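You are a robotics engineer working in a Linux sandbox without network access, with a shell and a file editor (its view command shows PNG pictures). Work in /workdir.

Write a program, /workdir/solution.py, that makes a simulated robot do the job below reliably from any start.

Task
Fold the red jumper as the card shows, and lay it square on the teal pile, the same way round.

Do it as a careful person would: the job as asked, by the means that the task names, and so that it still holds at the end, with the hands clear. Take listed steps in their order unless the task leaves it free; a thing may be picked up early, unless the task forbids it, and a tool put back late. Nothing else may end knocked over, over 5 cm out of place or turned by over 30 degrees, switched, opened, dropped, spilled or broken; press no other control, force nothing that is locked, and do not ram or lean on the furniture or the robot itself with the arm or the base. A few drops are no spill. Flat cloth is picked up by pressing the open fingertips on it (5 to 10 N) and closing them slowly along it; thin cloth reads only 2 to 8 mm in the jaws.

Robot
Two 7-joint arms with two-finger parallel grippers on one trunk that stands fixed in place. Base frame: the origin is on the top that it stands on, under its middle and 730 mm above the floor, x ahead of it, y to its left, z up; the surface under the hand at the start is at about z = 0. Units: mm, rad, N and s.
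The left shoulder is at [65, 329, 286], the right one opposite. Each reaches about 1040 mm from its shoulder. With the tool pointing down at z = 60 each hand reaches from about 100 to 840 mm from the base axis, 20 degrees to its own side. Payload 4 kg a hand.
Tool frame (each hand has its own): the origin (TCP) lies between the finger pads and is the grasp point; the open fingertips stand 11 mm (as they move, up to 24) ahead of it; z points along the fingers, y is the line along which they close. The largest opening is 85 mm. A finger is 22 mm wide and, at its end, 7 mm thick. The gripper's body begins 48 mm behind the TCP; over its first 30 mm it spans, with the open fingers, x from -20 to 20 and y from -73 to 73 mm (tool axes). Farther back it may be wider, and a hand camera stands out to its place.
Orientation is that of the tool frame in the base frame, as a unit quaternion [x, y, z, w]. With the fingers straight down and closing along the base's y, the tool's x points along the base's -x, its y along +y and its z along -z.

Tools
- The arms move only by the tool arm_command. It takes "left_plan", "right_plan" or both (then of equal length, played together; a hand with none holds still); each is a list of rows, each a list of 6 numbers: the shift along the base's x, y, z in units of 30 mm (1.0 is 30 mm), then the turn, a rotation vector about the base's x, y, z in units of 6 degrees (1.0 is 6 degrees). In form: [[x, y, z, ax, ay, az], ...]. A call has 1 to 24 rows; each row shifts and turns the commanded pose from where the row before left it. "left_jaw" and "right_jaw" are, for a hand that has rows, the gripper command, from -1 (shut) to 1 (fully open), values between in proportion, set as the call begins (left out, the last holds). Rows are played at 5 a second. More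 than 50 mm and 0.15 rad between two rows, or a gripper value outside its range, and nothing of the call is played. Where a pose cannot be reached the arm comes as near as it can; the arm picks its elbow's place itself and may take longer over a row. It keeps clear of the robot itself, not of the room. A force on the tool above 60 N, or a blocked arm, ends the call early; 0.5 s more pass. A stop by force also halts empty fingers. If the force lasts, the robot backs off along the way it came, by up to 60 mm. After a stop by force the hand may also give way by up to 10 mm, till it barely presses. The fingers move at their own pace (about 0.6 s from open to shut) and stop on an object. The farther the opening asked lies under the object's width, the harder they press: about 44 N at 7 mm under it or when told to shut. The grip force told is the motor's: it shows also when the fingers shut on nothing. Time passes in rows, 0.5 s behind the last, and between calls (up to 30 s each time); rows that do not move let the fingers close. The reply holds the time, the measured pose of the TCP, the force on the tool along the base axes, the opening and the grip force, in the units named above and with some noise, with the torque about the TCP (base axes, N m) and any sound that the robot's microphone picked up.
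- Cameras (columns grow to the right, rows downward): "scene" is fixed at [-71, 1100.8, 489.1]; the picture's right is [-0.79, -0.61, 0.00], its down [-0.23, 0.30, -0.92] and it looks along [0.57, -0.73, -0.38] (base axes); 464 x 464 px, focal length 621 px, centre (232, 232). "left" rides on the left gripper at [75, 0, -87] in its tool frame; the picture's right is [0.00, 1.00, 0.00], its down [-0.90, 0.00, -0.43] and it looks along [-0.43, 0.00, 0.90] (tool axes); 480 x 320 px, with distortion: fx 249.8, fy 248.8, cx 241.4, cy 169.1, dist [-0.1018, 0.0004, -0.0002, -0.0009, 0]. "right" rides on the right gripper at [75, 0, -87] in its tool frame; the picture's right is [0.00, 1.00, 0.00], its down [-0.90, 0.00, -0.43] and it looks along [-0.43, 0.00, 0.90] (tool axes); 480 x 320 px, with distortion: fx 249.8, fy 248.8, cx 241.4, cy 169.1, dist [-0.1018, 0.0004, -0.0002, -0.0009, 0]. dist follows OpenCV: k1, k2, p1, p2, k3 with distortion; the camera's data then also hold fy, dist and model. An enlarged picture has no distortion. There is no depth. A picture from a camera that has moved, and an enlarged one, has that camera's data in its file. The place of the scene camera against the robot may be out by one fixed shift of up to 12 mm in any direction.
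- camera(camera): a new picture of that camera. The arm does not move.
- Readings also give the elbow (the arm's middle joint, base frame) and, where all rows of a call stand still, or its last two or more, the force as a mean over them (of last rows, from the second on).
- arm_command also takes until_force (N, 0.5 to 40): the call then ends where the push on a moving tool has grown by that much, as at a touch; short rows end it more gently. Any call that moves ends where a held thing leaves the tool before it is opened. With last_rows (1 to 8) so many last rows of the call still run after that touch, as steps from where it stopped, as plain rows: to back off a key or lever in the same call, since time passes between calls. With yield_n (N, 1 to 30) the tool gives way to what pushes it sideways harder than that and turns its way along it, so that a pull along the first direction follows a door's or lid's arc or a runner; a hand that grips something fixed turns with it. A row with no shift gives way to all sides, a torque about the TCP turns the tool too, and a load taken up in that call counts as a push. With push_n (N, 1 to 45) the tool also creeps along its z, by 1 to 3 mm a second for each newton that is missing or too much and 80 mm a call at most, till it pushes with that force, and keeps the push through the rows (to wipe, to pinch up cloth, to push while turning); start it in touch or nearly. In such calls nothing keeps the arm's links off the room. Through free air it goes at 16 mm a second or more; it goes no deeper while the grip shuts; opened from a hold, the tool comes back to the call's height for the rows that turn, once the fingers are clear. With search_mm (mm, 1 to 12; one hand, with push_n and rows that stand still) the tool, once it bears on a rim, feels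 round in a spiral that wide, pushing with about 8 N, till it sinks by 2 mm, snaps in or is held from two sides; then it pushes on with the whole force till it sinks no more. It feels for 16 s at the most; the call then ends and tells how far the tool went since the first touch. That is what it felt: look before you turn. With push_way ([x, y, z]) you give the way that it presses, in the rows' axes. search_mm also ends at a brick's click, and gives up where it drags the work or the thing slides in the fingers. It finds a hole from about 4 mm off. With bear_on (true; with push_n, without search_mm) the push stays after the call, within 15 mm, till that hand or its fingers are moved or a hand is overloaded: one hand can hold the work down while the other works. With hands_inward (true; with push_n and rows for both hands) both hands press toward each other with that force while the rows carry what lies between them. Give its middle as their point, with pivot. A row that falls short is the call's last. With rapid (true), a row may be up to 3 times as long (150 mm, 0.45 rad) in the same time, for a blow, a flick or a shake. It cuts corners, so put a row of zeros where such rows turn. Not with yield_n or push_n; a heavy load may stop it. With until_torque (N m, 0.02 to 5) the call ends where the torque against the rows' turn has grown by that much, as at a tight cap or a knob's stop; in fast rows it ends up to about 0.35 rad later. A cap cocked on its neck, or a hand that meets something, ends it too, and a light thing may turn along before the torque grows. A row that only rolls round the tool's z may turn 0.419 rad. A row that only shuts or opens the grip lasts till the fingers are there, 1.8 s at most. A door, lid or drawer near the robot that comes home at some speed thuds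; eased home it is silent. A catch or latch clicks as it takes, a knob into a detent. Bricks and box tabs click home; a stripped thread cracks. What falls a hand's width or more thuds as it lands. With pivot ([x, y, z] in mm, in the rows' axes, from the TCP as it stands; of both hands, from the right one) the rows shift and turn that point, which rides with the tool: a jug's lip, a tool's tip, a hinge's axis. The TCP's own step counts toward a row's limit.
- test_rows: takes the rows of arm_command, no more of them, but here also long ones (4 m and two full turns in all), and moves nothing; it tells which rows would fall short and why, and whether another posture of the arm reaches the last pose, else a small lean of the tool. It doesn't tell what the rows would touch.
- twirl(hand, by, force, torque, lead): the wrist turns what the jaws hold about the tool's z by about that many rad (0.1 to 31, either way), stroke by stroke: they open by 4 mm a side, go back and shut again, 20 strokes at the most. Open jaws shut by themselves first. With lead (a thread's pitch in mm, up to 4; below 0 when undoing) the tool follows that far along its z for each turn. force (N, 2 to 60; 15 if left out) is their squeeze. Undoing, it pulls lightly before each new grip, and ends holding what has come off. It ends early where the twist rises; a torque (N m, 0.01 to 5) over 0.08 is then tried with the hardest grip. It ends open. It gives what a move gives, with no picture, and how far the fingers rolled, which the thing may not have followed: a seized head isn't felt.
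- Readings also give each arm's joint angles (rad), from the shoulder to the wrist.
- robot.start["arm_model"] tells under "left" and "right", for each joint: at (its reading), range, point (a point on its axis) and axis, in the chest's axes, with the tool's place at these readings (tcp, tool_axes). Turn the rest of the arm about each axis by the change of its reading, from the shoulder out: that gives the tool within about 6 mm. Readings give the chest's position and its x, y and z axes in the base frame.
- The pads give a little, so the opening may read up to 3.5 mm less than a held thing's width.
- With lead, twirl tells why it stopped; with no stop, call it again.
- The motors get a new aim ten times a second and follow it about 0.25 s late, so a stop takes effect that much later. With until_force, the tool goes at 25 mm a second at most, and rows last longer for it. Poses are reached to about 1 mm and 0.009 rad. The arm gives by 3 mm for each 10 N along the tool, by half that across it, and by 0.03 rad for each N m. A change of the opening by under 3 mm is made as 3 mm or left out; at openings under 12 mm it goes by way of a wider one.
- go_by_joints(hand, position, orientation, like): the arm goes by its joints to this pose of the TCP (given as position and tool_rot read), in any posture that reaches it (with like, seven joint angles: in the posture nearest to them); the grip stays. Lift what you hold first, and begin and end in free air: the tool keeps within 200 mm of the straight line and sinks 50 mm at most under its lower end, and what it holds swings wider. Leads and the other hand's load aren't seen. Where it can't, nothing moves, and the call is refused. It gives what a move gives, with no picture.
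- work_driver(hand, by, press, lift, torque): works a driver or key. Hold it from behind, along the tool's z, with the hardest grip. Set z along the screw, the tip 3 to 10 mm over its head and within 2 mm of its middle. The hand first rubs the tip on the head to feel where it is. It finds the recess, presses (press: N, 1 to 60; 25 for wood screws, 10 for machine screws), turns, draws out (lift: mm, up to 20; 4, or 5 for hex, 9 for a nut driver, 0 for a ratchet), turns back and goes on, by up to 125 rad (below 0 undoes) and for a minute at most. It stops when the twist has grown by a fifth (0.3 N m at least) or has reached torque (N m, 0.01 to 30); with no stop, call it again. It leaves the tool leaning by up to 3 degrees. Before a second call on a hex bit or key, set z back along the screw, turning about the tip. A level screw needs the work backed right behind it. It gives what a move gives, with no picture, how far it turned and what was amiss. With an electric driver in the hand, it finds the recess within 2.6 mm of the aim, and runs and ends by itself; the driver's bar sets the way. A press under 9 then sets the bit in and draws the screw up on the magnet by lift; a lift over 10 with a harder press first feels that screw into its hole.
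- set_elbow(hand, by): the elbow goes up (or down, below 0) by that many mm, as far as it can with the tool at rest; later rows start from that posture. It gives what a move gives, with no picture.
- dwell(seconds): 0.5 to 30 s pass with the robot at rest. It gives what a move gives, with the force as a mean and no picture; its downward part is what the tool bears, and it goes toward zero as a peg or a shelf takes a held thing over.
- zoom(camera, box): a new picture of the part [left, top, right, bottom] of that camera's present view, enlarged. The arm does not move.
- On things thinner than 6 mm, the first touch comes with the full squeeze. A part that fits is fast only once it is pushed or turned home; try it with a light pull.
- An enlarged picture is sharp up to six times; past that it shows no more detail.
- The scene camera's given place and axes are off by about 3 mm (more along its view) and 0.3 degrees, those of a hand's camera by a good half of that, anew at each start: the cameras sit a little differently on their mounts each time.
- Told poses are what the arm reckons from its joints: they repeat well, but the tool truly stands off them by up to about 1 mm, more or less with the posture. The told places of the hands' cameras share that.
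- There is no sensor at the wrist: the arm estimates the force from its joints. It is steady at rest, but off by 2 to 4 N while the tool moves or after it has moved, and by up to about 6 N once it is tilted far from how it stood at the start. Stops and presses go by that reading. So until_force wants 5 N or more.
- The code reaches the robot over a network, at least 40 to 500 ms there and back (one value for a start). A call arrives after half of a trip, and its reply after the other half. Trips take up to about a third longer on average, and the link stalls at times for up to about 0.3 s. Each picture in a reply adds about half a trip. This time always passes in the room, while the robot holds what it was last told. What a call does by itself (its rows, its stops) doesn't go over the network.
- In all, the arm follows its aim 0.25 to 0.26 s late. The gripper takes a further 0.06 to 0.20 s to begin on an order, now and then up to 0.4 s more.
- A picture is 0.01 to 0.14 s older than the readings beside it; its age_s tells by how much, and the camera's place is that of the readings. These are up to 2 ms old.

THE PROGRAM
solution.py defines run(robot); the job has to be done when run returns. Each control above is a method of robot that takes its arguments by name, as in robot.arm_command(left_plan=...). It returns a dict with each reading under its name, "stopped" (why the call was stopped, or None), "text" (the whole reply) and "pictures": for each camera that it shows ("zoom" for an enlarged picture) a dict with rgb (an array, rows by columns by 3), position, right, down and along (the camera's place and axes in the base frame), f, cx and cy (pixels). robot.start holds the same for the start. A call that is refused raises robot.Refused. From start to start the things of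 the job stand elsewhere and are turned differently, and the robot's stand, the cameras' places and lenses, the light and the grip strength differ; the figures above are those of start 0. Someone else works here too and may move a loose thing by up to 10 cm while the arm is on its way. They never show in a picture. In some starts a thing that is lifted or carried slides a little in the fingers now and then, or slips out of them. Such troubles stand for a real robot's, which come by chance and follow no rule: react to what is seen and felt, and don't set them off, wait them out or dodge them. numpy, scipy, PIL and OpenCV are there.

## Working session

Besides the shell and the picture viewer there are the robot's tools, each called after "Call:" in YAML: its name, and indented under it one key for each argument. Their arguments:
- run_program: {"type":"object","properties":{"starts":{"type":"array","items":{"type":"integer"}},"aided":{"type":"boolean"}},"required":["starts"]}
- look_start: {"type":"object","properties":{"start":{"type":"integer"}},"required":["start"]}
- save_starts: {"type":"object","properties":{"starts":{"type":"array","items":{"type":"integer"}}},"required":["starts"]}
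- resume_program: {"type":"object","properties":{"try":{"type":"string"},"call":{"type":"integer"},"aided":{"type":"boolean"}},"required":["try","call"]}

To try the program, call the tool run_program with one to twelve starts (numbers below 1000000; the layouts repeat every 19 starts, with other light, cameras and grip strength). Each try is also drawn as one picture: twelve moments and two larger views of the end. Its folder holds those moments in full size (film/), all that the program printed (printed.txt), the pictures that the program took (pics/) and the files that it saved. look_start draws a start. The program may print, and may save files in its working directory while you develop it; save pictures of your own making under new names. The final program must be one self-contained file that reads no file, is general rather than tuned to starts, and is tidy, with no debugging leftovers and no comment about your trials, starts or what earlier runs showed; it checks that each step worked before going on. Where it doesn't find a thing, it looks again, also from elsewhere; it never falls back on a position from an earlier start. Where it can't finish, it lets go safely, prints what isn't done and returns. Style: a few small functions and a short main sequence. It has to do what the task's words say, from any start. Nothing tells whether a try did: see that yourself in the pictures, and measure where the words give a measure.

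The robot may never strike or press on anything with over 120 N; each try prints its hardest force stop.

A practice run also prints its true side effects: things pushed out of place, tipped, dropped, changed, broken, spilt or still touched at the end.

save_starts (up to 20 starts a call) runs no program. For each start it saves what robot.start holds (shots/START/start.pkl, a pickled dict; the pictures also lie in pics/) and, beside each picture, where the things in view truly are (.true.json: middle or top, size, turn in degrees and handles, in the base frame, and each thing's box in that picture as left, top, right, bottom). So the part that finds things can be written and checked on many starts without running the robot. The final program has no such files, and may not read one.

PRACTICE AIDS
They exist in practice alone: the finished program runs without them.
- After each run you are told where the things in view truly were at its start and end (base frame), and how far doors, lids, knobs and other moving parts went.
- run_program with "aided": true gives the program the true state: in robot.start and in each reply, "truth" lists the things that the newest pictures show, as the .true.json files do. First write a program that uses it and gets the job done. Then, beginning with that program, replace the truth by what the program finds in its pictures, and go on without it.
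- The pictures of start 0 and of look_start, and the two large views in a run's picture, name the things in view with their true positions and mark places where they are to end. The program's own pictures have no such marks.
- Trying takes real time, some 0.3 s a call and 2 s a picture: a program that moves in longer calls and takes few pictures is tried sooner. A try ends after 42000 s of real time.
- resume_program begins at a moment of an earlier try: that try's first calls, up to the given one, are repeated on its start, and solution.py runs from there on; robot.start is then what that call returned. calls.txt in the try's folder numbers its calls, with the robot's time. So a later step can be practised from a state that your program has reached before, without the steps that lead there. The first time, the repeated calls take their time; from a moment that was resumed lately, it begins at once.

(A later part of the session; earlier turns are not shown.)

View /workdir/my/m.png

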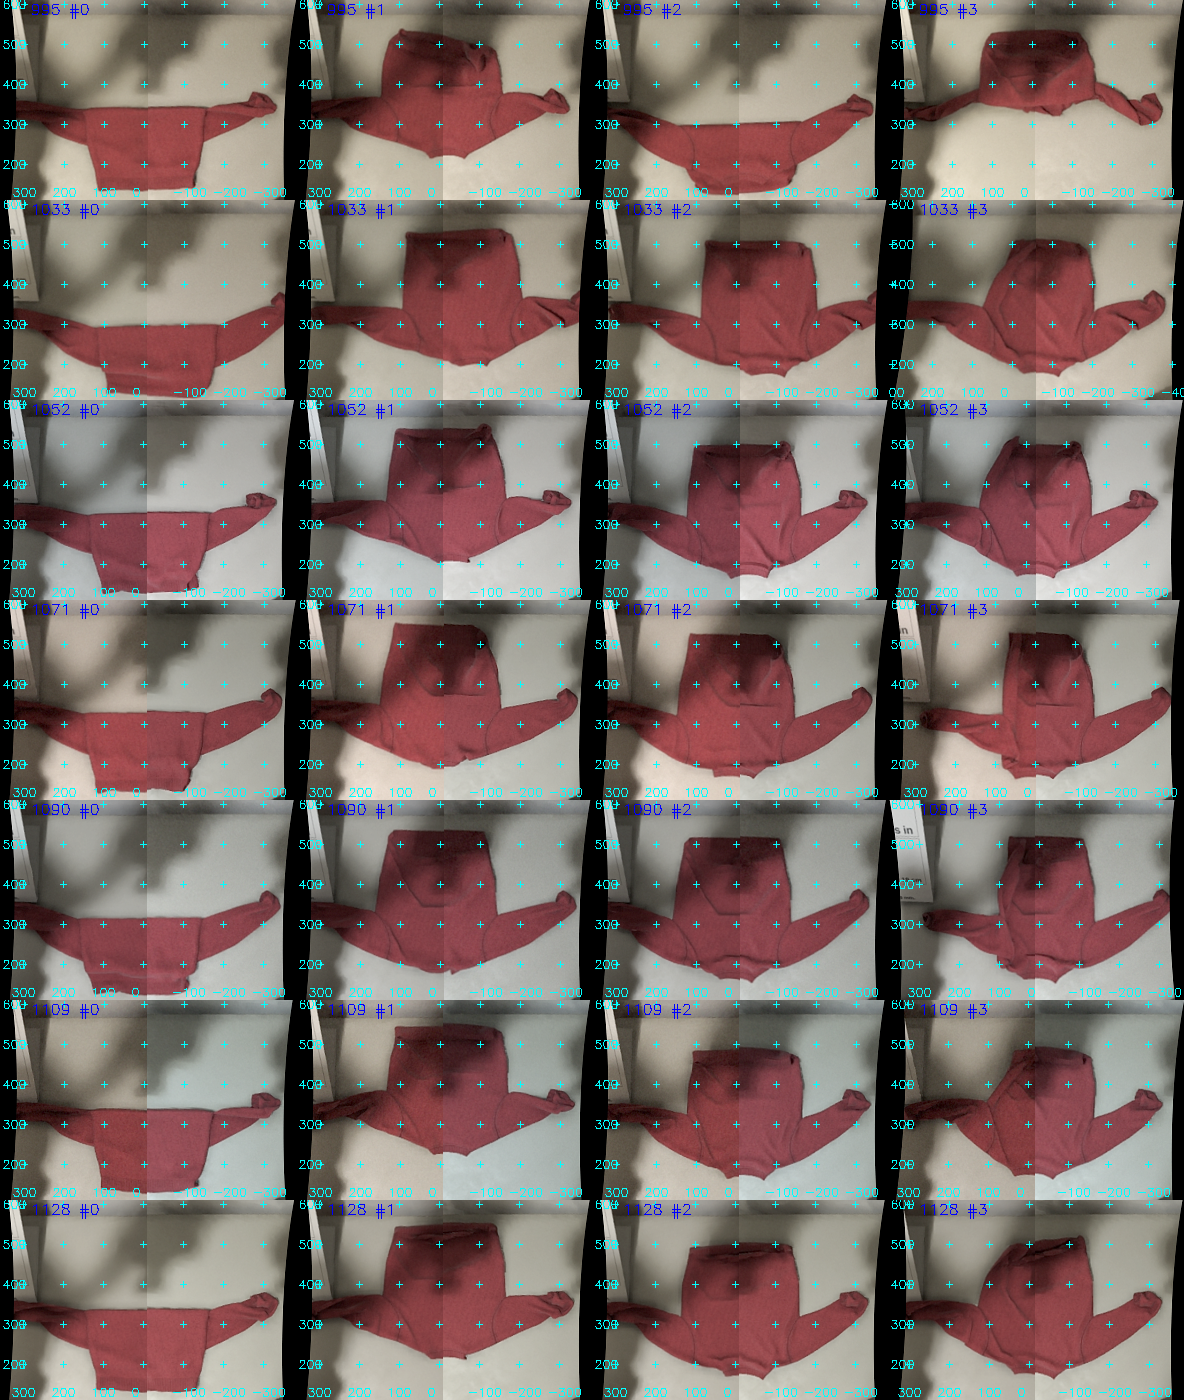

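```bash
cd /workdir && wc -l src/*.py && cat src/a_motion.py
```

```text
  373 src/a_motion.py
  155 src/b_vision.py
   90 src/c_hands.py
  426 src/d_steps.py
    1 src/v.py
   38 src/x_air.py
   27 src/x_elbow.py
   52 src/z_dev.py
 1162 total
"""Folds the red jumper as the card shows and lays it on the teal pile.

Lengths are in mm and angles in degrees. A pose is that of the shut fingertips:
x, y, z, the heading of the hand's camera, and how far the tool points off the
vertical along x and y. On the jumper, u runs from the neck to the hem and v to
the robot's left.
"""
import cv2
import numpy as np
from scipy.spatial.transform import Rotation, Slerp

HANDS = ('left', 'right')
SIDE = {'left': 1, 'right': -1}
OTHER = {'left': 'right', 'right': 'left'}

UPPER_ARM, FOREARM, HAND, TIP = 421, 314, 334, 24
CARD_HALF, CARD_HEIGHT, CARD_SLOPE = 210, 265, 0.5
CARD_TO_WALL, CARD_TO_CORNER, SHELF_DEPTH, SHELF_HEIGHT = 223, 1180, 250, 608
NEAREST, FARTHEST, MOST_BEND = 256, 722, 1.94


class Trouble(Exception):
    """A step did not work."""


class Knock(Exception):
    """A hand has met something hard, so the room is not as it seemed."""


# ---------------------------------------------------------------- geometry

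def unit(angle):
    return np.array([np.cos(np.radians(angle)), np.sin(np.radians(angle))])


def bearing(vector):
    return np.degrees(np.arctan2(vector[1], vector[0]))


def wrap(angle, period=360):
    return (angle + period / 2) % period - period / 2


def length(vectors):
    return np.linalg.norm(vectors, axis=-1, keepdims=True)


class Frame:
    """Axes u, v on the table."""

    def __init__(self, origin, angle):
        self.origin, self.angle = np.array(origin, float), angle
        self.u, self.v = unit(angle), unit(angle + 90)

    def at(self, u, v):
        return self.origin + u * self.u + v * self.v

    def local(self, points):
        return (points - self.origin) @ np.array([self.u, self.v]).T


def pose(xy, z, heading, lean=(0, 0)):
    return np.array([*xy, z, heading, *lean], float)


def shifted(p, xy=(0, 0), z=0):
    return p + pose(xy, z, 0)


def rotation(p):
    lean = np.stack([p[..., 5], -p[..., 4], 0 * p[..., 4]], -1)
    turn = Rotation.from_rotvec(p[..., 3:4] * [0, 0, 1], degrees=True)
    return Rotation.from_rotvec(lean, degrees=True) * turn * Rotation.from_quat([1, 0, 0, 0])


def shoulder(hand):
    return np.array([60, 330 * SIDE[hand], 286.0])


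def wrist_at(p):
    return p[..., :3] - rotation(p).apply([0, 0, HAND])


def hand_parts(path, wrist):
    """The middles of the gripper's body and of its camera."""
    body = path[:, :3] + (wrist - path[:, :3]) / 3
    return body, body + 75 * np.c_[unit(path[:, 3]).T, 0 * path[:, 3]]


def drawn_back(width):
    """How far the open fingertips stand behind the shut ones."""
    return np.interp(width, [0, 20, 40, 60, 85], [0, 0.4, 2.1, 5.6, 13])


def elbow_at(hand, wrist, swing):
    """Where the elbow is when it is swung outward by that angle from its highest place."""
    reach = length(wrist - shoulder(hand))
    along = (wrist - shoulder(hand)) / reach
    out = np.cross([0, 0, 1], along)
    out /= length(out)
    foot = (UPPER_ARM ** 2 - FOREARM ** 2 + reach ** 2) / (2 * reach)
    radius = np.sqrt(np.maximum(UPPER_ARM ** 2 - foot ** 2, 1))
    up, aside = unit(swing)
    return shoulder(hand) + foot * along + radius * (up * np.cross(along, out) + aside * SIDE[hand] * out)


def arm_points(hand, wrist, swings):
    """Points along the forearm and the upper arm, for each of these swings."""
    elbows, parts = elbow_at(hand, wrist, np.c_[swings]), np.linspace(0, 1, 5)[:, None, None]
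    return np.concatenate([elbows + parts * (wrist - elbows), elbows + parts[1:3] * (shoulder(hand) - elbows)])


def leans_back(hand, wrists):
    """Whether the upper arm passes the upright on this path; there a swing of the elbow would twist the shoulder."""
    return length(wrists - shoulder(hand) - [0, 0, UPPER_ARM]).min() < FOREARM + 5


def joint_angles(hand, wrist, turn, swing):
    elbow = elbow_at(hand, wrist, swing)
    upper = elbow - shoulder(hand)
    ahead = np.sign(upper[:2] @ (wrist - shoulder(hand))[:2])
    j1, j2 = np.radians(bearing(ahead * upper)), ahead * np.arccos(upper[2] / UPPER_ARM)
    link = Rotation.from_euler('ZY', [j1, j2])
    fore = link.inv().apply(wrist - elbow)
    j3, j4 = np.radians(bearing(fore)), np.arccos(fore[2] / length(fore)[0])
    link = link * Rotation.from_euler('ZY', [j3, j4])
    j5, j6, j7 = (link.inv() * turn).as_euler('ZYZ')
    k = SIDE[hand]
    return np.array([-k * j1, j2, k * j3, j4, k * j5, j6, k * wrap(j7 - np.pi, 2 * np.pi)])


def drifting(hand, wrists, turns, swing):
    """The swings of the elbow along a path on which the arm moves its joints as little as it can."""
    swings = [swing]
    for i in range(1, len(wrists)):
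        before = joint_angles(hand, wrists[i - 1], turns[i - 1], swings[-1])
        same, more = (wrap(joint_angles(hand, wrists[i], turns[i], swings[-1] + a) - before, np.pi) for a in (0, 1))
        swings.append(swings[-1] - np.clip((more - same) @ same / ((more - same) @ (more - same)), -6, 6))
    return np.array(swings)[:, None]


# ---------------------------------------------------------------- moving

class Arms:
    """Moves the hands along paths and keeps wrists and elbows clear of the room."""

    def __init__(self, robot):
        self.robot, self.state = robot, robot.start
        self.card = None
        self.heading, self.sunk = {}, dict.fromkeys(HANDS, 0)
        for hand in HANDS:
            azimuth = bearing(np.array(self.state[hand + '_position']) - shoulder(hand))
            self.heading[hand] = azimuth - SIDE[hand] * np.degrees(self.state[hand + '_joint angles'][6])

    @property
    def wall(self):
        return self.card[0] + CARD_TO_WALL

    def pose(self, hand):
        tool = Rotation.from_quat(self.state[hand + '_tool_rot'])
        axis = tool.apply([0, 0, 1])
        lean = unit(bearing(axis)) * np.degrees(np.arccos(np.clip(-axis[2], -1, 1)))
        upright = Rotation.from_rotvec([-lean[1], lean[0], 0], degrees=True) * tool
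        heading = self.heading[hand] + wrap(bearing(upright.apply([1, 0, 0])) - self.heading[hand])
        return np.array([*(self.state[hand + '_position'] + TIP * axis + self.sunk[hand]), heading, *lean])

    def width(self, hand):
        return self.state[hand + '_width']

    def wrist_flipped(self, hand):
        """Whether the wrist is bent backward, which leaves the hand little room to turn."""
        return self.state[hand + '_joint angles'][5] < 0

    def overlap(self, points, radius):
        """How far, along x, balls at these points reach into the wall, its shelf or the card."""
        x, y, z = (points + [radius, 0, 0]).T
        shelf = np.minimum(x - (self.wall - SHELF_DEPTH), 3 * (z + radius - SHELF_HEIGHT))
        card = np.min([x + radius / 4 - self.card[0] - CARD_SLOPE * np.minimum(z, CARD_HEIGHT),
                       2 * (CARD_HEIGHT + radius - z), 2 * (CARD_HALF + radius - abs(y - self.card[1]))], 0)
        return np.max([x - self.wall, shelf, card, 0 * x], 0)

    def swing(self, hand):
        """By how much the elbow is swung outward now."""
        elbows = elbow_at(hand, wrist_at(self.pose(hand)), np.arange(-90, 91)[:, None])
        return np.argmin(length(elbows - self.state[hand + '_elbow'])) - 90

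    def elbow_overlap(self, hand, wrists, swing):
        """How far, for each place of the wrist, the elbow reaches into the shelf and into the side wall."""
        elbows = elbow_at(hand, wrists, swing)
        (x, y, z), axle = elbows.T, np.cross(elbows - shoulder(hand), wrists - elbows)
        needed = np.interp(abs(axle / length(axle)).T[0], [0.65, 0.85], [85, 101])
        gap = np.hypot(np.maximum(self.wall - SHELF_DEPTH - x, 0), np.maximum(SHELF_HEIGHT - z, 0))
        return np.maximum([needed - gap, self.card[1] - CARD_TO_CORNER + 133 - y], 0)

    def elbow_fault(self, hand, wrists, swings, margin):
        return max(self.elbow_overlap(hand, wrists, swings + off).max() for off in (-margin, 0, margin))

    def swing_elbow(self, hand, swing):
        """Lifts or lowers the elbow toward that swing, as far as that goes without passing over the top."""
        wrist, now = wrist_at(self.pose(hand)), self.swing(hand)
        aim = np.sign(now) * max(swing * np.sign(now), 12)
        if abs(aim - now) > 4 and (swing * now > 0 or abs(now) > 12):
            by = elbow_at(hand, wrist, aim)[2] - elbow_at(hand, wrist, now)[2]
            self.state = self.robot.set_elbow(hand=hand, by=float(by))

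    def can_flip(self, hand):
        """Whether the hand has the free air that its arm needs to go by its joints."""
        p = self.pose(hand)
        return p[2] > 45 and length(p[:3] - self.pose(OTHER[hand])[:3])[0] > 150

    def swing_costs(self, hand, wrists, turns, rows):
        """For each swing that the elbow could take, how badly it would fare in the next rows of this path."""
        now, near = self.swing(hand), wrists[:rows]
        drift = drifting(hand, near, turns[:rows], now) - now
        outward = self.elbow_fault(hand, wrists, 10, 12) / 4

        def cost(a):
            on_way = self.elbow_overlap(hand, wrists[0], np.linspace(now, a, 12)[:, None]).max(0)
            return (self.elbow_fault(hand, near, a + drift, 4 if a == now else 9) + abs(a - now) / 15
                    + outward * (a + drift.max() > (-3 if a == now else -9)) + 3 * max(on_way.max() - max(on_way[0], 8), 0))
        free = self.can_flip(hand)
        swings = [a for a in range(-51, 82, 3) if abs(a) > 10 and abs(a - now) > 4 and (free or a * now > 0)]
        return {a: cost(a) for a in [now] + swings if a >= now or elbow_at(hand, wrists[0], a)[0] > 40}

    def mind_elbows(self, costs):
        """Takes the cheapest pair of swings that keeps the arms apart."""
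        left, right = (costs.get(h, {self.swing(h): 0}) for h in HANDS)
        limbs = [arm_points(h, wrist_at(self.pose(h)), list(c)) for h, c in zip(HANDS, (left, right))]
        gaps = length(limbs[0][:, None, :, None] - limbs[1][:, None]).min((0, 1, 4))
        total = np.hypot(np.c_[list(left.values())], list(right.values())) + 2 * np.maximum(138 - gaps, 0)
        best = {h: list(c)[i] for h, c, i in zip(HANDS, (left, right), np.unravel_index(total.argmin(), total.shape))}
        for hand in sorted((h for h in HANDS if best[h] != self.swing(h)), key=lambda h: self.swing(h) - best[h]):
            swing, p = best[hand], self.pose(hand)
            say('    elbow', hand, self.swing(hand), '->', swing, wrist_at(p).round(), 'cost', round(total.min()), 'gap', round(gaps.flat[total.argmin()]))  # dev
            self.swing_elbow(hand, swing)
            if self.can_flip(hand) and self.swing(hand) * swing <= 0 and abs(self.swing(hand) - swing) > 6:
                self.go_by_joints(hand, p, np.clip(swing, -12, 12))
                self.swing_elbow(hand, swing)
            if abs(self.swing(hand) - swing) > 6: say('    elbow got', self.swing(hand))  # dev

    def safe_rows(self, hand, wrists, turns):
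        """How many rows can be played before the elbow has to be seen to again."""
        drift = drifting(hand, wrists[:7], turns[:7], -30) + 30
        return max([2] + [n for n in range(3, 7) if not self.elbow_fault(hand, wrists[:n + 1], drift[:n + 1] - 30, 6)])

    def wrist_push(self, hand, paths, wrists):
        """The shift that takes the wrist into reach, and it and the camera away from all that they could meet."""
        tips, wrist = paths[hand][:, :3], wrists[hand]
        (body, camera), (other_body, other_camera) = (hand_parts(paths[h], wrists[h]) for h in (hand, OTHER[hand]))
        reach = length(wrist - shoulder(hand))
        push = (wrist - shoulder(hand)) / reach * (np.clip(reach, NEAREST, FARTHEST) - reach)
        forearm = (wrist - elbow_at(hand, wrist, 0)) / FOREARM
        inward, outward = (2 * self.elbow_overlap(hand, wrist, swing)[0] for swing in (-22, 22))
        can_retreat = np.clip((reach[:, 0] - NEAREST - 20) / 40, 0, 1)
        knuckles = [tips + 0.22 * (wrist - tips) + 48 * k * np.c_[unit(paths[hand][:, 3] + 90).T, 0 * reach] for k in (-1, 1)]
        push[:, 0] -= np.max([self.overlap(wrist - back * forearm, room) for back, room in ((0, 68), (80, 52), (160, 56))]
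                             + [4 * self.overlap(knuckle, 14) for knuckle in knuckles]
                             + [3 * self.overlap(camera, 26), inward * can_retreat], 0)
        push[:, 1] -= SIDE[hand] * np.minimum(inward, outward) * (1 - can_retreat)
        for h, part, room in ((hand, 0.4, 130), (OTHER[hand], 0.4, 135), (OTHER[hand], 1, 175)):
            off = (tips + part * (wrist - tips) - shoulder(h)) * [1, 1, 0]
            push[:, :1] += np.maximum(room - length(off), 0) / part
        bend = np.arccos(np.clip((forearm * (tips - wrist)).sum(1, keepdims=True) / HAND, -1, 1))
        push -= forearm * 150 * np.maximum(bend - MOST_BEND, 0)
        for off, room in ((wrist - wrists[OTHER[hand]], 175), (camera - other_body, 88), (body - other_camera, 88)):
            push += off / length(off) * np.maximum(room - length(off), 0) * 88 / room
        return push

    def eased(self, paths):
        """The tool's turns along the paths, leant no more than the wrists need."""
        count = len(next(iter(paths.values())))
        both = {h: paths.get(h, np.tile(self.pose(h), (count, 1))) for h in HANDS}
        wanted = {h: -rotation(both[h]).apply([0, 0, 1]) for h in HANDS}
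        wrist = {h: both[h][:, :3] + HAND * wanted[h] for h in HANDS}
        for _ in range(150):
            for h, path in paths.items():
                back = wrist[h] + 0.6 * self.wrist_push(h, both, wrist) - path[:, :3]
                wrist[h][1:] = (path[:, :3] + HAND * back / length(back))[1:]
        turns = {}
        for h, path in paths.items():
            back = (wrist[h] - path[:, :3]) / HAND
            least = np.c_[np.cross(wanted[h], back), 1 + (wanted[h] * back).sum(1)]
            turns[h] = Rotation.from_quat(least) * rotation(path)
        return turns

    def leant(self, hand, p, nearest=NEAREST):
        """The pose, leant across the fingers where that brings it into reach and leaves both tips level."""
        def cost(q):
            reach = length(wrist_at(q) - shoulder(hand))[0]
            return abs(reach - np.clip(reach, nearest, FARTHEST)) + 2 * length(q - p)[0]
        return min((p + pose((0, 0), 0, 0, a * unit(p[3])) for a in range(-28, 29)), key=cost)

    def touching(self, goals, width, press):
        """The goals at the height where the lowest fingertip is that far into the table."""
        turns = self.eased({h: np.array([shifted(g, z=-press - g[2])] * 2) for h, g in goals.items()})
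        corners = [[x, y * (width / 2 + 7), -drawn_back(width)] for x in (-11, 11) for y in (-1, 1)]
        return {h: pose(g[:2], -press - turns[h][1].apply(corners)[:, 2].min(), g[3], g[4:]) for h, g in goals.items()}

    def rows(self, goals, step, turn):
        """Places and turns of the tool, one for each row, through the goals."""
        knots = len(next(iter(goals.values())))
        fine = np.linspace(0, knots, 24 * knots + 1)
        paths = {h: np.array([np.interp(fine, range(knots + 1), c) for c in np.vstack([self.pose(h), g]).T]).T
                 for h, g in goals.items()}
        for h, path in paths.items():
            out = path[1:, :3] - shoulder(h)
            path[1:, :2] -= (out / length(out) * np.maximum(length(out) - (FARTHEST + HAND - 6), 0))[:, :2]
        turns = self.eased(paths)
        places = {h: paths[h][:, :3] - turns[h].apply([0, 0, TIP]) for h in paths}
        cost = [length(np.diff(places[h], axis=0))[:, 0] / step for h in paths]
        cost += [np.degrees((turns[h][1:] * turns[h][:-1].inv()).magnitude()) / turn for h in paths]
        clock = np.r_[0, np.cumsum(np.max(cost, 0) + 1e-6)]
        stops = clock[::24]
        ticks = np.concatenate([[0]] + [np.linspace(a, b, int(np.ceil(b - a)) + 1)[1:] for a, b in zip(stops, stops[1:])])
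        return {h: (np.array([np.interp(ticks, clock, c) for c in places[h].T]).T,
                    Slerp(clock, turns[h])(np.minimum(ticks, clock[-1]))) for h in paths}

    def move(self, goals, jaw=None, step=48, turn=8, pressing=False):
        """Takes each hand in goals through its pose or list of poses, both in step."""
        goals = {h: np.reshape(g, (-1, 6)) for h, g in goals.items()}
        rows = self.rows(goals, step, turn)
        count = len(next(iter(rows.values()))[0]) - 1
        wrists = {h: places - turns.apply([0, 0, HAND - TIP]) for h, (places, turns) in rows.items()}
        tight = [h for h in rows if any(self.elbow_fault(h, wrists[h], a, 12)
                                        for a in (10, drifting(h, wrists[h], rows[h][1], self.swing(h))))]
        last = 0
        while last < count:
            call, first = {}, last
            size = min([24] + [self.safe_rows(h, wrists[h][first:], rows[h][1][first:]) for h in tight])
            last = first + -((first - count) // -((first - count) // size))
            self.mind_elbows({h: self.swing_costs(h, wrists[h][first:], rows[h][1][first:], last + 3 - first)
                              for h in tight if not leans_back(h, wrists[h][first:])})
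            for h, (places, turns) in rows.items():
                spins = (turns[first + 1:last + 1] * turns[first:last].inv()).as_rotvec(degrees=True)
                call[h + '_plan'] = np.c_[np.diff(places[first:last + 1], axis=0) / 30, spins / 6].tolist()
                if jaw is not None:
                    call[h + '_jaw'] = jaw / 42.5 - 1
            self.state = self.robot.arm_command(**call)
            for h, (places, turns) in rows.items():
                self.sunk[h] = (places[last] - self.state[h + '_position']) * (pressing and not self.state['stopped'])
                for aim in turns[first + 1:last + 1].apply([1, 0, 0]):
                    self.heading[h] += wrap(bearing(aim) - self.heading[h])
            if 'force' in (self.state['stopped'] or ''):
                raise Knock('a hand met something hard')
            miss = max(length(places[last] - self.state[h + '_position'])[0] for h, (places, _) in rows.items())
            if miss > 30:
                raise Trouble(f"a move ended {miss:.0f} mm short ({self.state['stopped'] or 'out of reach'})")

    def hold(self, hands, jaw):
        self.move({h: self.pose(h) for h in hands}, jaw)

    def go_by_joints(self, hand, p, swing):
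        try:
            self.state = self.robot.go_by_joints(hand=hand, position=self.state[hand + '_position'],
                                                 orientation=rotation(p).as_quat().tolist(),
                                                 like=joint_angles(hand, wrist_at(p), rotation(p), swing).tolist())
            self.heading[hand] = p[3]
        except self.robot.Refused:
            return

    def unwind(self, hand, heading=None):
        """Brings a free arm into its plain posture, elbow up as far as there is room, and turns the hand."""
        p = self.pose(hand)
        p[3] = p[3] if heading is None else heading
        swing = min(range(0, -37, -3), key=lambda a: self.elbow_fault(hand, wrist_at(p)[None], a, 9))
        self.swing_elbow(hand, swing)
        if abs(joint_angles(hand, wrist_at(p), rotation(p), swing) - self.state[hand + '_joint angles']).max() > 0.45:
            self.go_by_joints(hand, p, swing)
        if abs(self.heading[hand] - p[3]) > 30:
            self.move({hand: p})

    def picture(self, camera):
        return self.robot.camera(camera=camera)['pictures'][camera]
```

```bash
cd /workdir && cat src/b_vision.py
```

```text
# ---------------------------------------------------------------- seeing

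RED, TEAL, PILE_HEIGHT, PILE_HALF = 0.17, -0.08, 51, 86
BODY_LENGTH, SHOULDER_OUT = 355, 152
FOLD_AT_SHOULDER, FOLD_AT_HEM = 94, 76
GRID = np.stack(np.meshgrid(np.arange(0, 780, 2.0), np.arange(-640, 900, 2.0), indexing='ij'), -1)


def project(picture, points):
    off = points - np.array(picture['position'])
    depth = np.maximum(off @ picture['along'], 1e-3)
    x, y = off @ picture['right'] / depth, off @ picture['down'] / depth
    k1, k2, p1, p2, k3 = picture.get('dist', np.zeros(5))
    r = np.minimum(x * x + y * y, 2.5)
    gain = 1 + r * (k1 + r * (k2 + r * k3))
    x, y = x * gain + 2 * p1 * x * y + p2 * (r + 2 * x * x), y * gain + p1 * (r + 2 * y * y) + 2 * p2 * x * y
    return picture['cx'] + picture['f'] * x, picture['cy'] + picture.get('fy', picture['f']) * y


def redness(picture):
    """Above zero on red cloth and below it on teal, whatever the light."""
    rgb = cv2.GaussianBlur(picture['rgb'].astype(np.float32), (0, 0), 0.7)
    rgb *= 150 / np.percentile(rgb[:190].reshape(-1, 3), 60, axis=0)
    return (rgb[..., 0] - rgb[..., 1]) / (rgb.sum(-1) + 25)


def sample(picture, image, xy, z):
    """The image's values at a grid of places; 0 where they are out of view."""
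    points = np.dstack([xy, np.broadcast_to(z, xy.shape[:2])])
    column, row = (a.astype(np.float32) for a in project(picture, points))
    return cv2.remap(image, column, row, cv2.INTER_LINEAR)


def largest_patch(mask, gap=3, link=1):
    """The table points of the largest part of a mask on GRID, its gaps filled and near pieces counted in."""
    mask = cv2.morphologyEx(mask.astype(np.uint8), cv2.MORPH_CLOSE, np.ones((gap, gap), np.uint8))
    mask = cv2.medianBlur(mask, 3)
    count, labels, stats, _ = cv2.connectedComponentsWithStats(cv2.dilate(mask, np.ones((link, link), np.uint8)))
    return GRID[labels * mask == 1 + np.argmax(stats[1:, 4])] if count > 1 else np.empty((0, 2))


def find_card(picture, near=None):
    """The middle of the card's foot, from its four red figures; None if they don't show."""
    feet = GRID[120::2, 320::2]
    figures = [(y, z) for y in (-108, -92, 92, 108) for z in (93, 113, 180, 215)]
    blanks = [(y, z) for y in (-160, -45, 0, 45, 160) for z in (103, 160)] + [(y, z) for y in (-100, 100) for z in (60, 143)]
    red = np.clip(redness(picture) / 0.12, 0, 1).astype(np.float32)
    on, off = (np.mean([sample(picture, red, feet + [CARD_SLOPE * z, y], z) for y, z in spots], 0)
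               for spots in (figures, blanks))
    score = cv2.GaussianBlur(on - off, (0, 0), 1.5)
    if near is not None:
        score[length(feet - near)[..., 0] > 115] = 0
    return feet[np.unravel_index(np.argmax(score), score.shape)] if score.max() > 0.25 else None


def find_pile(picture):
    """The frame of the teal pile seen from above, u toward its collar; None if it is not all in view."""
    red = sample(picture, redness(picture), GRID, PILE_HEIGHT - 6)
    teal = largest_patch(red < TEAL, 15)
    if len(teal) < 100:
        return None
    centre, size, angle = cv2.minAreaRect(teal.astype(np.float32))
    if not 165 < min(size) <= max(size) < 225:
        return None
    frames = [Frame(centre, wrap(angle + turn + 2)) for turn in (0, 90, 180, 270)]
    inside = (abs(frames[0].local(GRID)) < 72).all(-1)
    band = GRID[inside & (red > 0.4 * np.median(red[inside]))]
    return min(frames, key=lambda f: f.local(band)[:, 0].mean() + f.local(band)[:, 0].std())


def pile_shift(picture, pile):
    """How far the pile's collar end shows beyond where it lay."""
    teal = pile.local(GRID[sample(picture, redness(picture), GRID, PILE_HEIGHT - 6) < TEAL])
    end = teal[(abs(teal - [95, 0]) < [45, 80]).all(1), 0]
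    return max(np.percentile(end, 97) - PILE_HALF, 0) if len(end) > 60 else 0


def misfit(picture, pile):
    """By how much the worst edge of the red jumper is off that of the pile."""
    points = pile.local(largest_patch(sample(picture, redness(picture), GRID, 76) > RED, 15)) - [pile_shift(picture, pile), 0]
    return max(abs(k * edge(points, axis, k, -70, 70) - PILE_HALF) for axis in (0, 1) for k in (-1, 1))


def find_band(picture, pile):
    """How far along the pile the upper line of the red jumper's band lies, and how it is turned."""
    red, local = sample(picture, redness(picture), GRID, 78), pile.local(GRID)
    collar = edge(pile.local(largest_patch(red > RED, 15)), 0, 1, -60, 60)
    inside = (abs(local[..., 1]) < 60) & (abs(local[..., 0] - collar + 85) < 45)
    band = local[inside & (red < 0.6 * np.median(red[inside]))]
    left, right = edge(band, 0, 1, 16, 56), edge(band, 0, 1, -56, -16)
    return (left + right) / 2, bearing([72, right - left])


def find_collar(picture, pile, line):
    """How far off the pile's middle the collar lies, from the dark arc of its seam above the band's line."""
    light = np.log(picture['rgb'][..., 0].astype(np.float32) + 8)
    seams = np.clip(cv2.GaussianBlur(light, (0, 0), 2) - cv2.GaussianBlur(light, (0, 0), 0.7), -0.03, 0.03)
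    u, v = np.mgrid[12:28, -48:49][..., None]
    score = sum(sample(picture, seams, pile.at(line + u + 0.016 * t * t, v + t), 70) for t in range(-48, 49, 2))
    return v.flat[score.argmax()]


def find_tip(points, direction):
    """The middle of the cloth's outermost tip in that direction."""
    if not len(points):
        raise Trouble('the red jumper is out of view')
    tip = points[np.argmax(points @ unit(direction))]
    return points[length(points - tip)[:, 0] < 40].mean(0)


def edge(points, axis, sign, low, high):
    """The cloth's usual outer limit along one axis, between two values of the other."""
    across = points[:, 1 - axis]
    strips = [points[(across >= a) & (across < a + 4), axis] for a in np.arange(low, high, 4)]
    limits = [(sign * strip).max() for strip in strips if len(strip)]
    if not limits:
        raise Trouble('the jumper does not lie as it should')
    return sign * (np.median(limits) + 0.7)


def sides(points, u):
    """The left and the right edge of the jumper's body at u."""
    body = points[abs(points[:, 1]) < 185]
    return np.array([edge(body, 1, k, u - 8, u + 8) for k in (1, -1)])


def find_body(points):
    """The frame of the spread jumper, from its hem and its sides."""
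    if len(points) < 1000:
        raise Trouble('the red jumper is out of view')
    body = Frame((0, np.median(points[points[:, 0] > points[:, 0].max() - 100, 1])), 0)
    back = np.array([-150, -120, -90, -60, -30])
    for _ in range(3):
        local = body.local(points)
        hem = edge(local, 0, 1, -70, 70)
        slope, v = np.polyfit(back, [sides(local, hem + b).mean() for b in back], 1)
        skew = (edge(local, 0, 1, v - 95, v - 35) - edge(local, 0, 1, v + 35, v + 95)) / 130
        angle = body.angle + bearing([1, 0.6 * slope + 0.4 * skew])
        body = Frame(body.at(hem, v) - BODY_LENGTH * unit(angle), angle)
    return body


def find_cuff(points, k):
    """The middle of the end of the sleeve that lies out to side k, and the sleeve's direction."""
    root = np.array([96, 40 * k])
    sleeve = points[k * points[:, 1] > max(FOLD_AT_SHOULDER + 15, (k * points[:, 1]).max() - 70)] - root
    if len(sleeve) < 20:
        raise Trouble('the cuff was not found')
    end = sleeve[length(sleeve)[:, 0] > length(sleeve).max() - 45]
    along = end @ unit(bearing(end.mean(0)))
    reach = np.percentile(along, 97)
    direction = bearing(end[along > reach - 22].mean(0))
    return root + reach * unit(direction), direction
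```

```bash
cd /workdir && cat src/c_hands.py
```

```text
# ---------------------------------------------------------------- handling and looking

def arc(start, end, rise, count=6):
    """Poses over an arch from one pose to another."""
    part = np.linspace(0, np.pi, count + 1)[1:, None]
    return start + (end - start) * (1 - np.cos(part)) / 2 + np.sin(part) * pose((0, 0), rise, 0)


def pinch(arms, grips, width, inward=(0, 0), press=0.5):
    """Presses the open fingertips on the cloth and shuts them, the outer one sliding inward to the grip."""
    slide = np.array(inward) * width / 2
    if any(arms.overlap(g[:3], 22) for g in grips.values()):
        raise Trouble('the jumper lies too near to the wall or the card')
    for again in range(3):
        grips = {h: arms.leant(h, shifted(g, again * 3 * np.array(inward))) for h, g in grips.items()}
        down = arms.touching({h: shifted(g, -slide) for h, g in grips.items()}, width, press + again)
        arms.move({h: [shifted(g, z=np.clip(arms.pose(h)[2], 60, 110)), shifted(g, z=50)] for h, g in down.items()}, jaw=width)
        arms.move(down, step=25, pressing=True)
        log(arms, 'down')  # dev
        arms.move({h: [g, g] for h, g in arms.touching(grips, 0, press + again).items()}, jaw=0, step=20, pressing=True)
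        log(arms, 'shut')  # dev
        grips = {h: g for h, g in grips.items() if arms.width(h) < 1.2}
        if not grips:
            return
        arms.hold(grips, width)
        arms.move({h: shifted(arms.pose(h), z=60) for h in grips})
    raise Trouble('the fingers did not catch the cloth')


def check_held(arms, hands):
    if any(arms.width(h) < 0.7 for h in hands):
        raise Trouble('the jumper slipped out of the fingers')


def let_go(arms, hands, way, width=26):
    """Opens the fingers, strokes the edge flat along that way and lifts them."""
    log(arms, 'laid')  # dev
    arms.hold(hands, width)
    arms.move({h: [shifted(arms.pose(h), way, 9), shifted(arms.pose(h), way, 75)] for h in hands})


def put_down(arms):
    """Lowers whatever the hands hold, opens them and lifts them clear."""
    holding = [h for h in HANDS if 0.7 < arms.width(h) < 20]
    for goal, hands, jaw in ((lambda p: shifted(p, z=min(100 - p[2], 0)), holding, None), (lambda p: p, HANDS, 40),
                             (lambda p: shifted(p, (-15, 0), max(170 - p[2], 0)), HANDS, 40)):
        try:
            if hands:
                arms.move({h: goal(arms.pose(h)) for h in hands}, jaw)
        except (Trouble, Knock):
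            continue


def aside(arms, hand, y):
    """A pose where the hand waits on its own side of the line y."""
    return pose((arms.wall - 320, max(y + 330 * SIDE[hand], arms.card[1] - 920)), 155, 45 * SIDE[hand])


def outward(hand, xy):
    """The heading that puts the camera on the hand's own side, as far as its wrist turns."""
    k = SIDE[hand]
    return k * min(90, 138 + k * bearing(xy - shoulder(hand)[:2]))


def look(arms, y, level=8):
    """The table points that the jumper covers, each half seen by the hand above it."""
    back, above = {}, {}
    for h, k in SIDE.items():
        p, xy = arms.pose(h), np.array([min(arms.wall - 360, 350), y + 130 * k])
        above[h] = pose(xy, 380, outward(h, xy), (0, 6 * k))
        back[h] = [shifted(p, z=max(100 - p[2], 0)),
                   pose((np.clip(p[0], xy[0] - 60, xy[0] + 40), y + k * max(k * (p[1] - y), 130)), max(p[2], 170),
                        p[3] if arms.wrist_flipped(h) else above[h][3])]
    for goals in (back, above):
        arms.move(goals, jaw=40)
        for h in HANDS:
            arms.unwind(h, above[h][3])
    log(arms, 'look')  # dev
    left, right = (sample(p, redness(p), GRID, level) for p in map(arms.picture, HANDS))
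    show_truth(arms)  # dev
    arms.move({h: shifted(arms.pose(h), z=-210) for h in HANDS})
    return largest_patch(np.where(GRID[..., 1] > y, left, right) > RED)


def look_down(arms, xy):
    """A picture from straight above that place, taken with the left hand leant clear of the shelf."""
    arms.move({'left': pose(xy + [38, -50], 300, 90, (20, 12))})
    return arms.picture('left')
```

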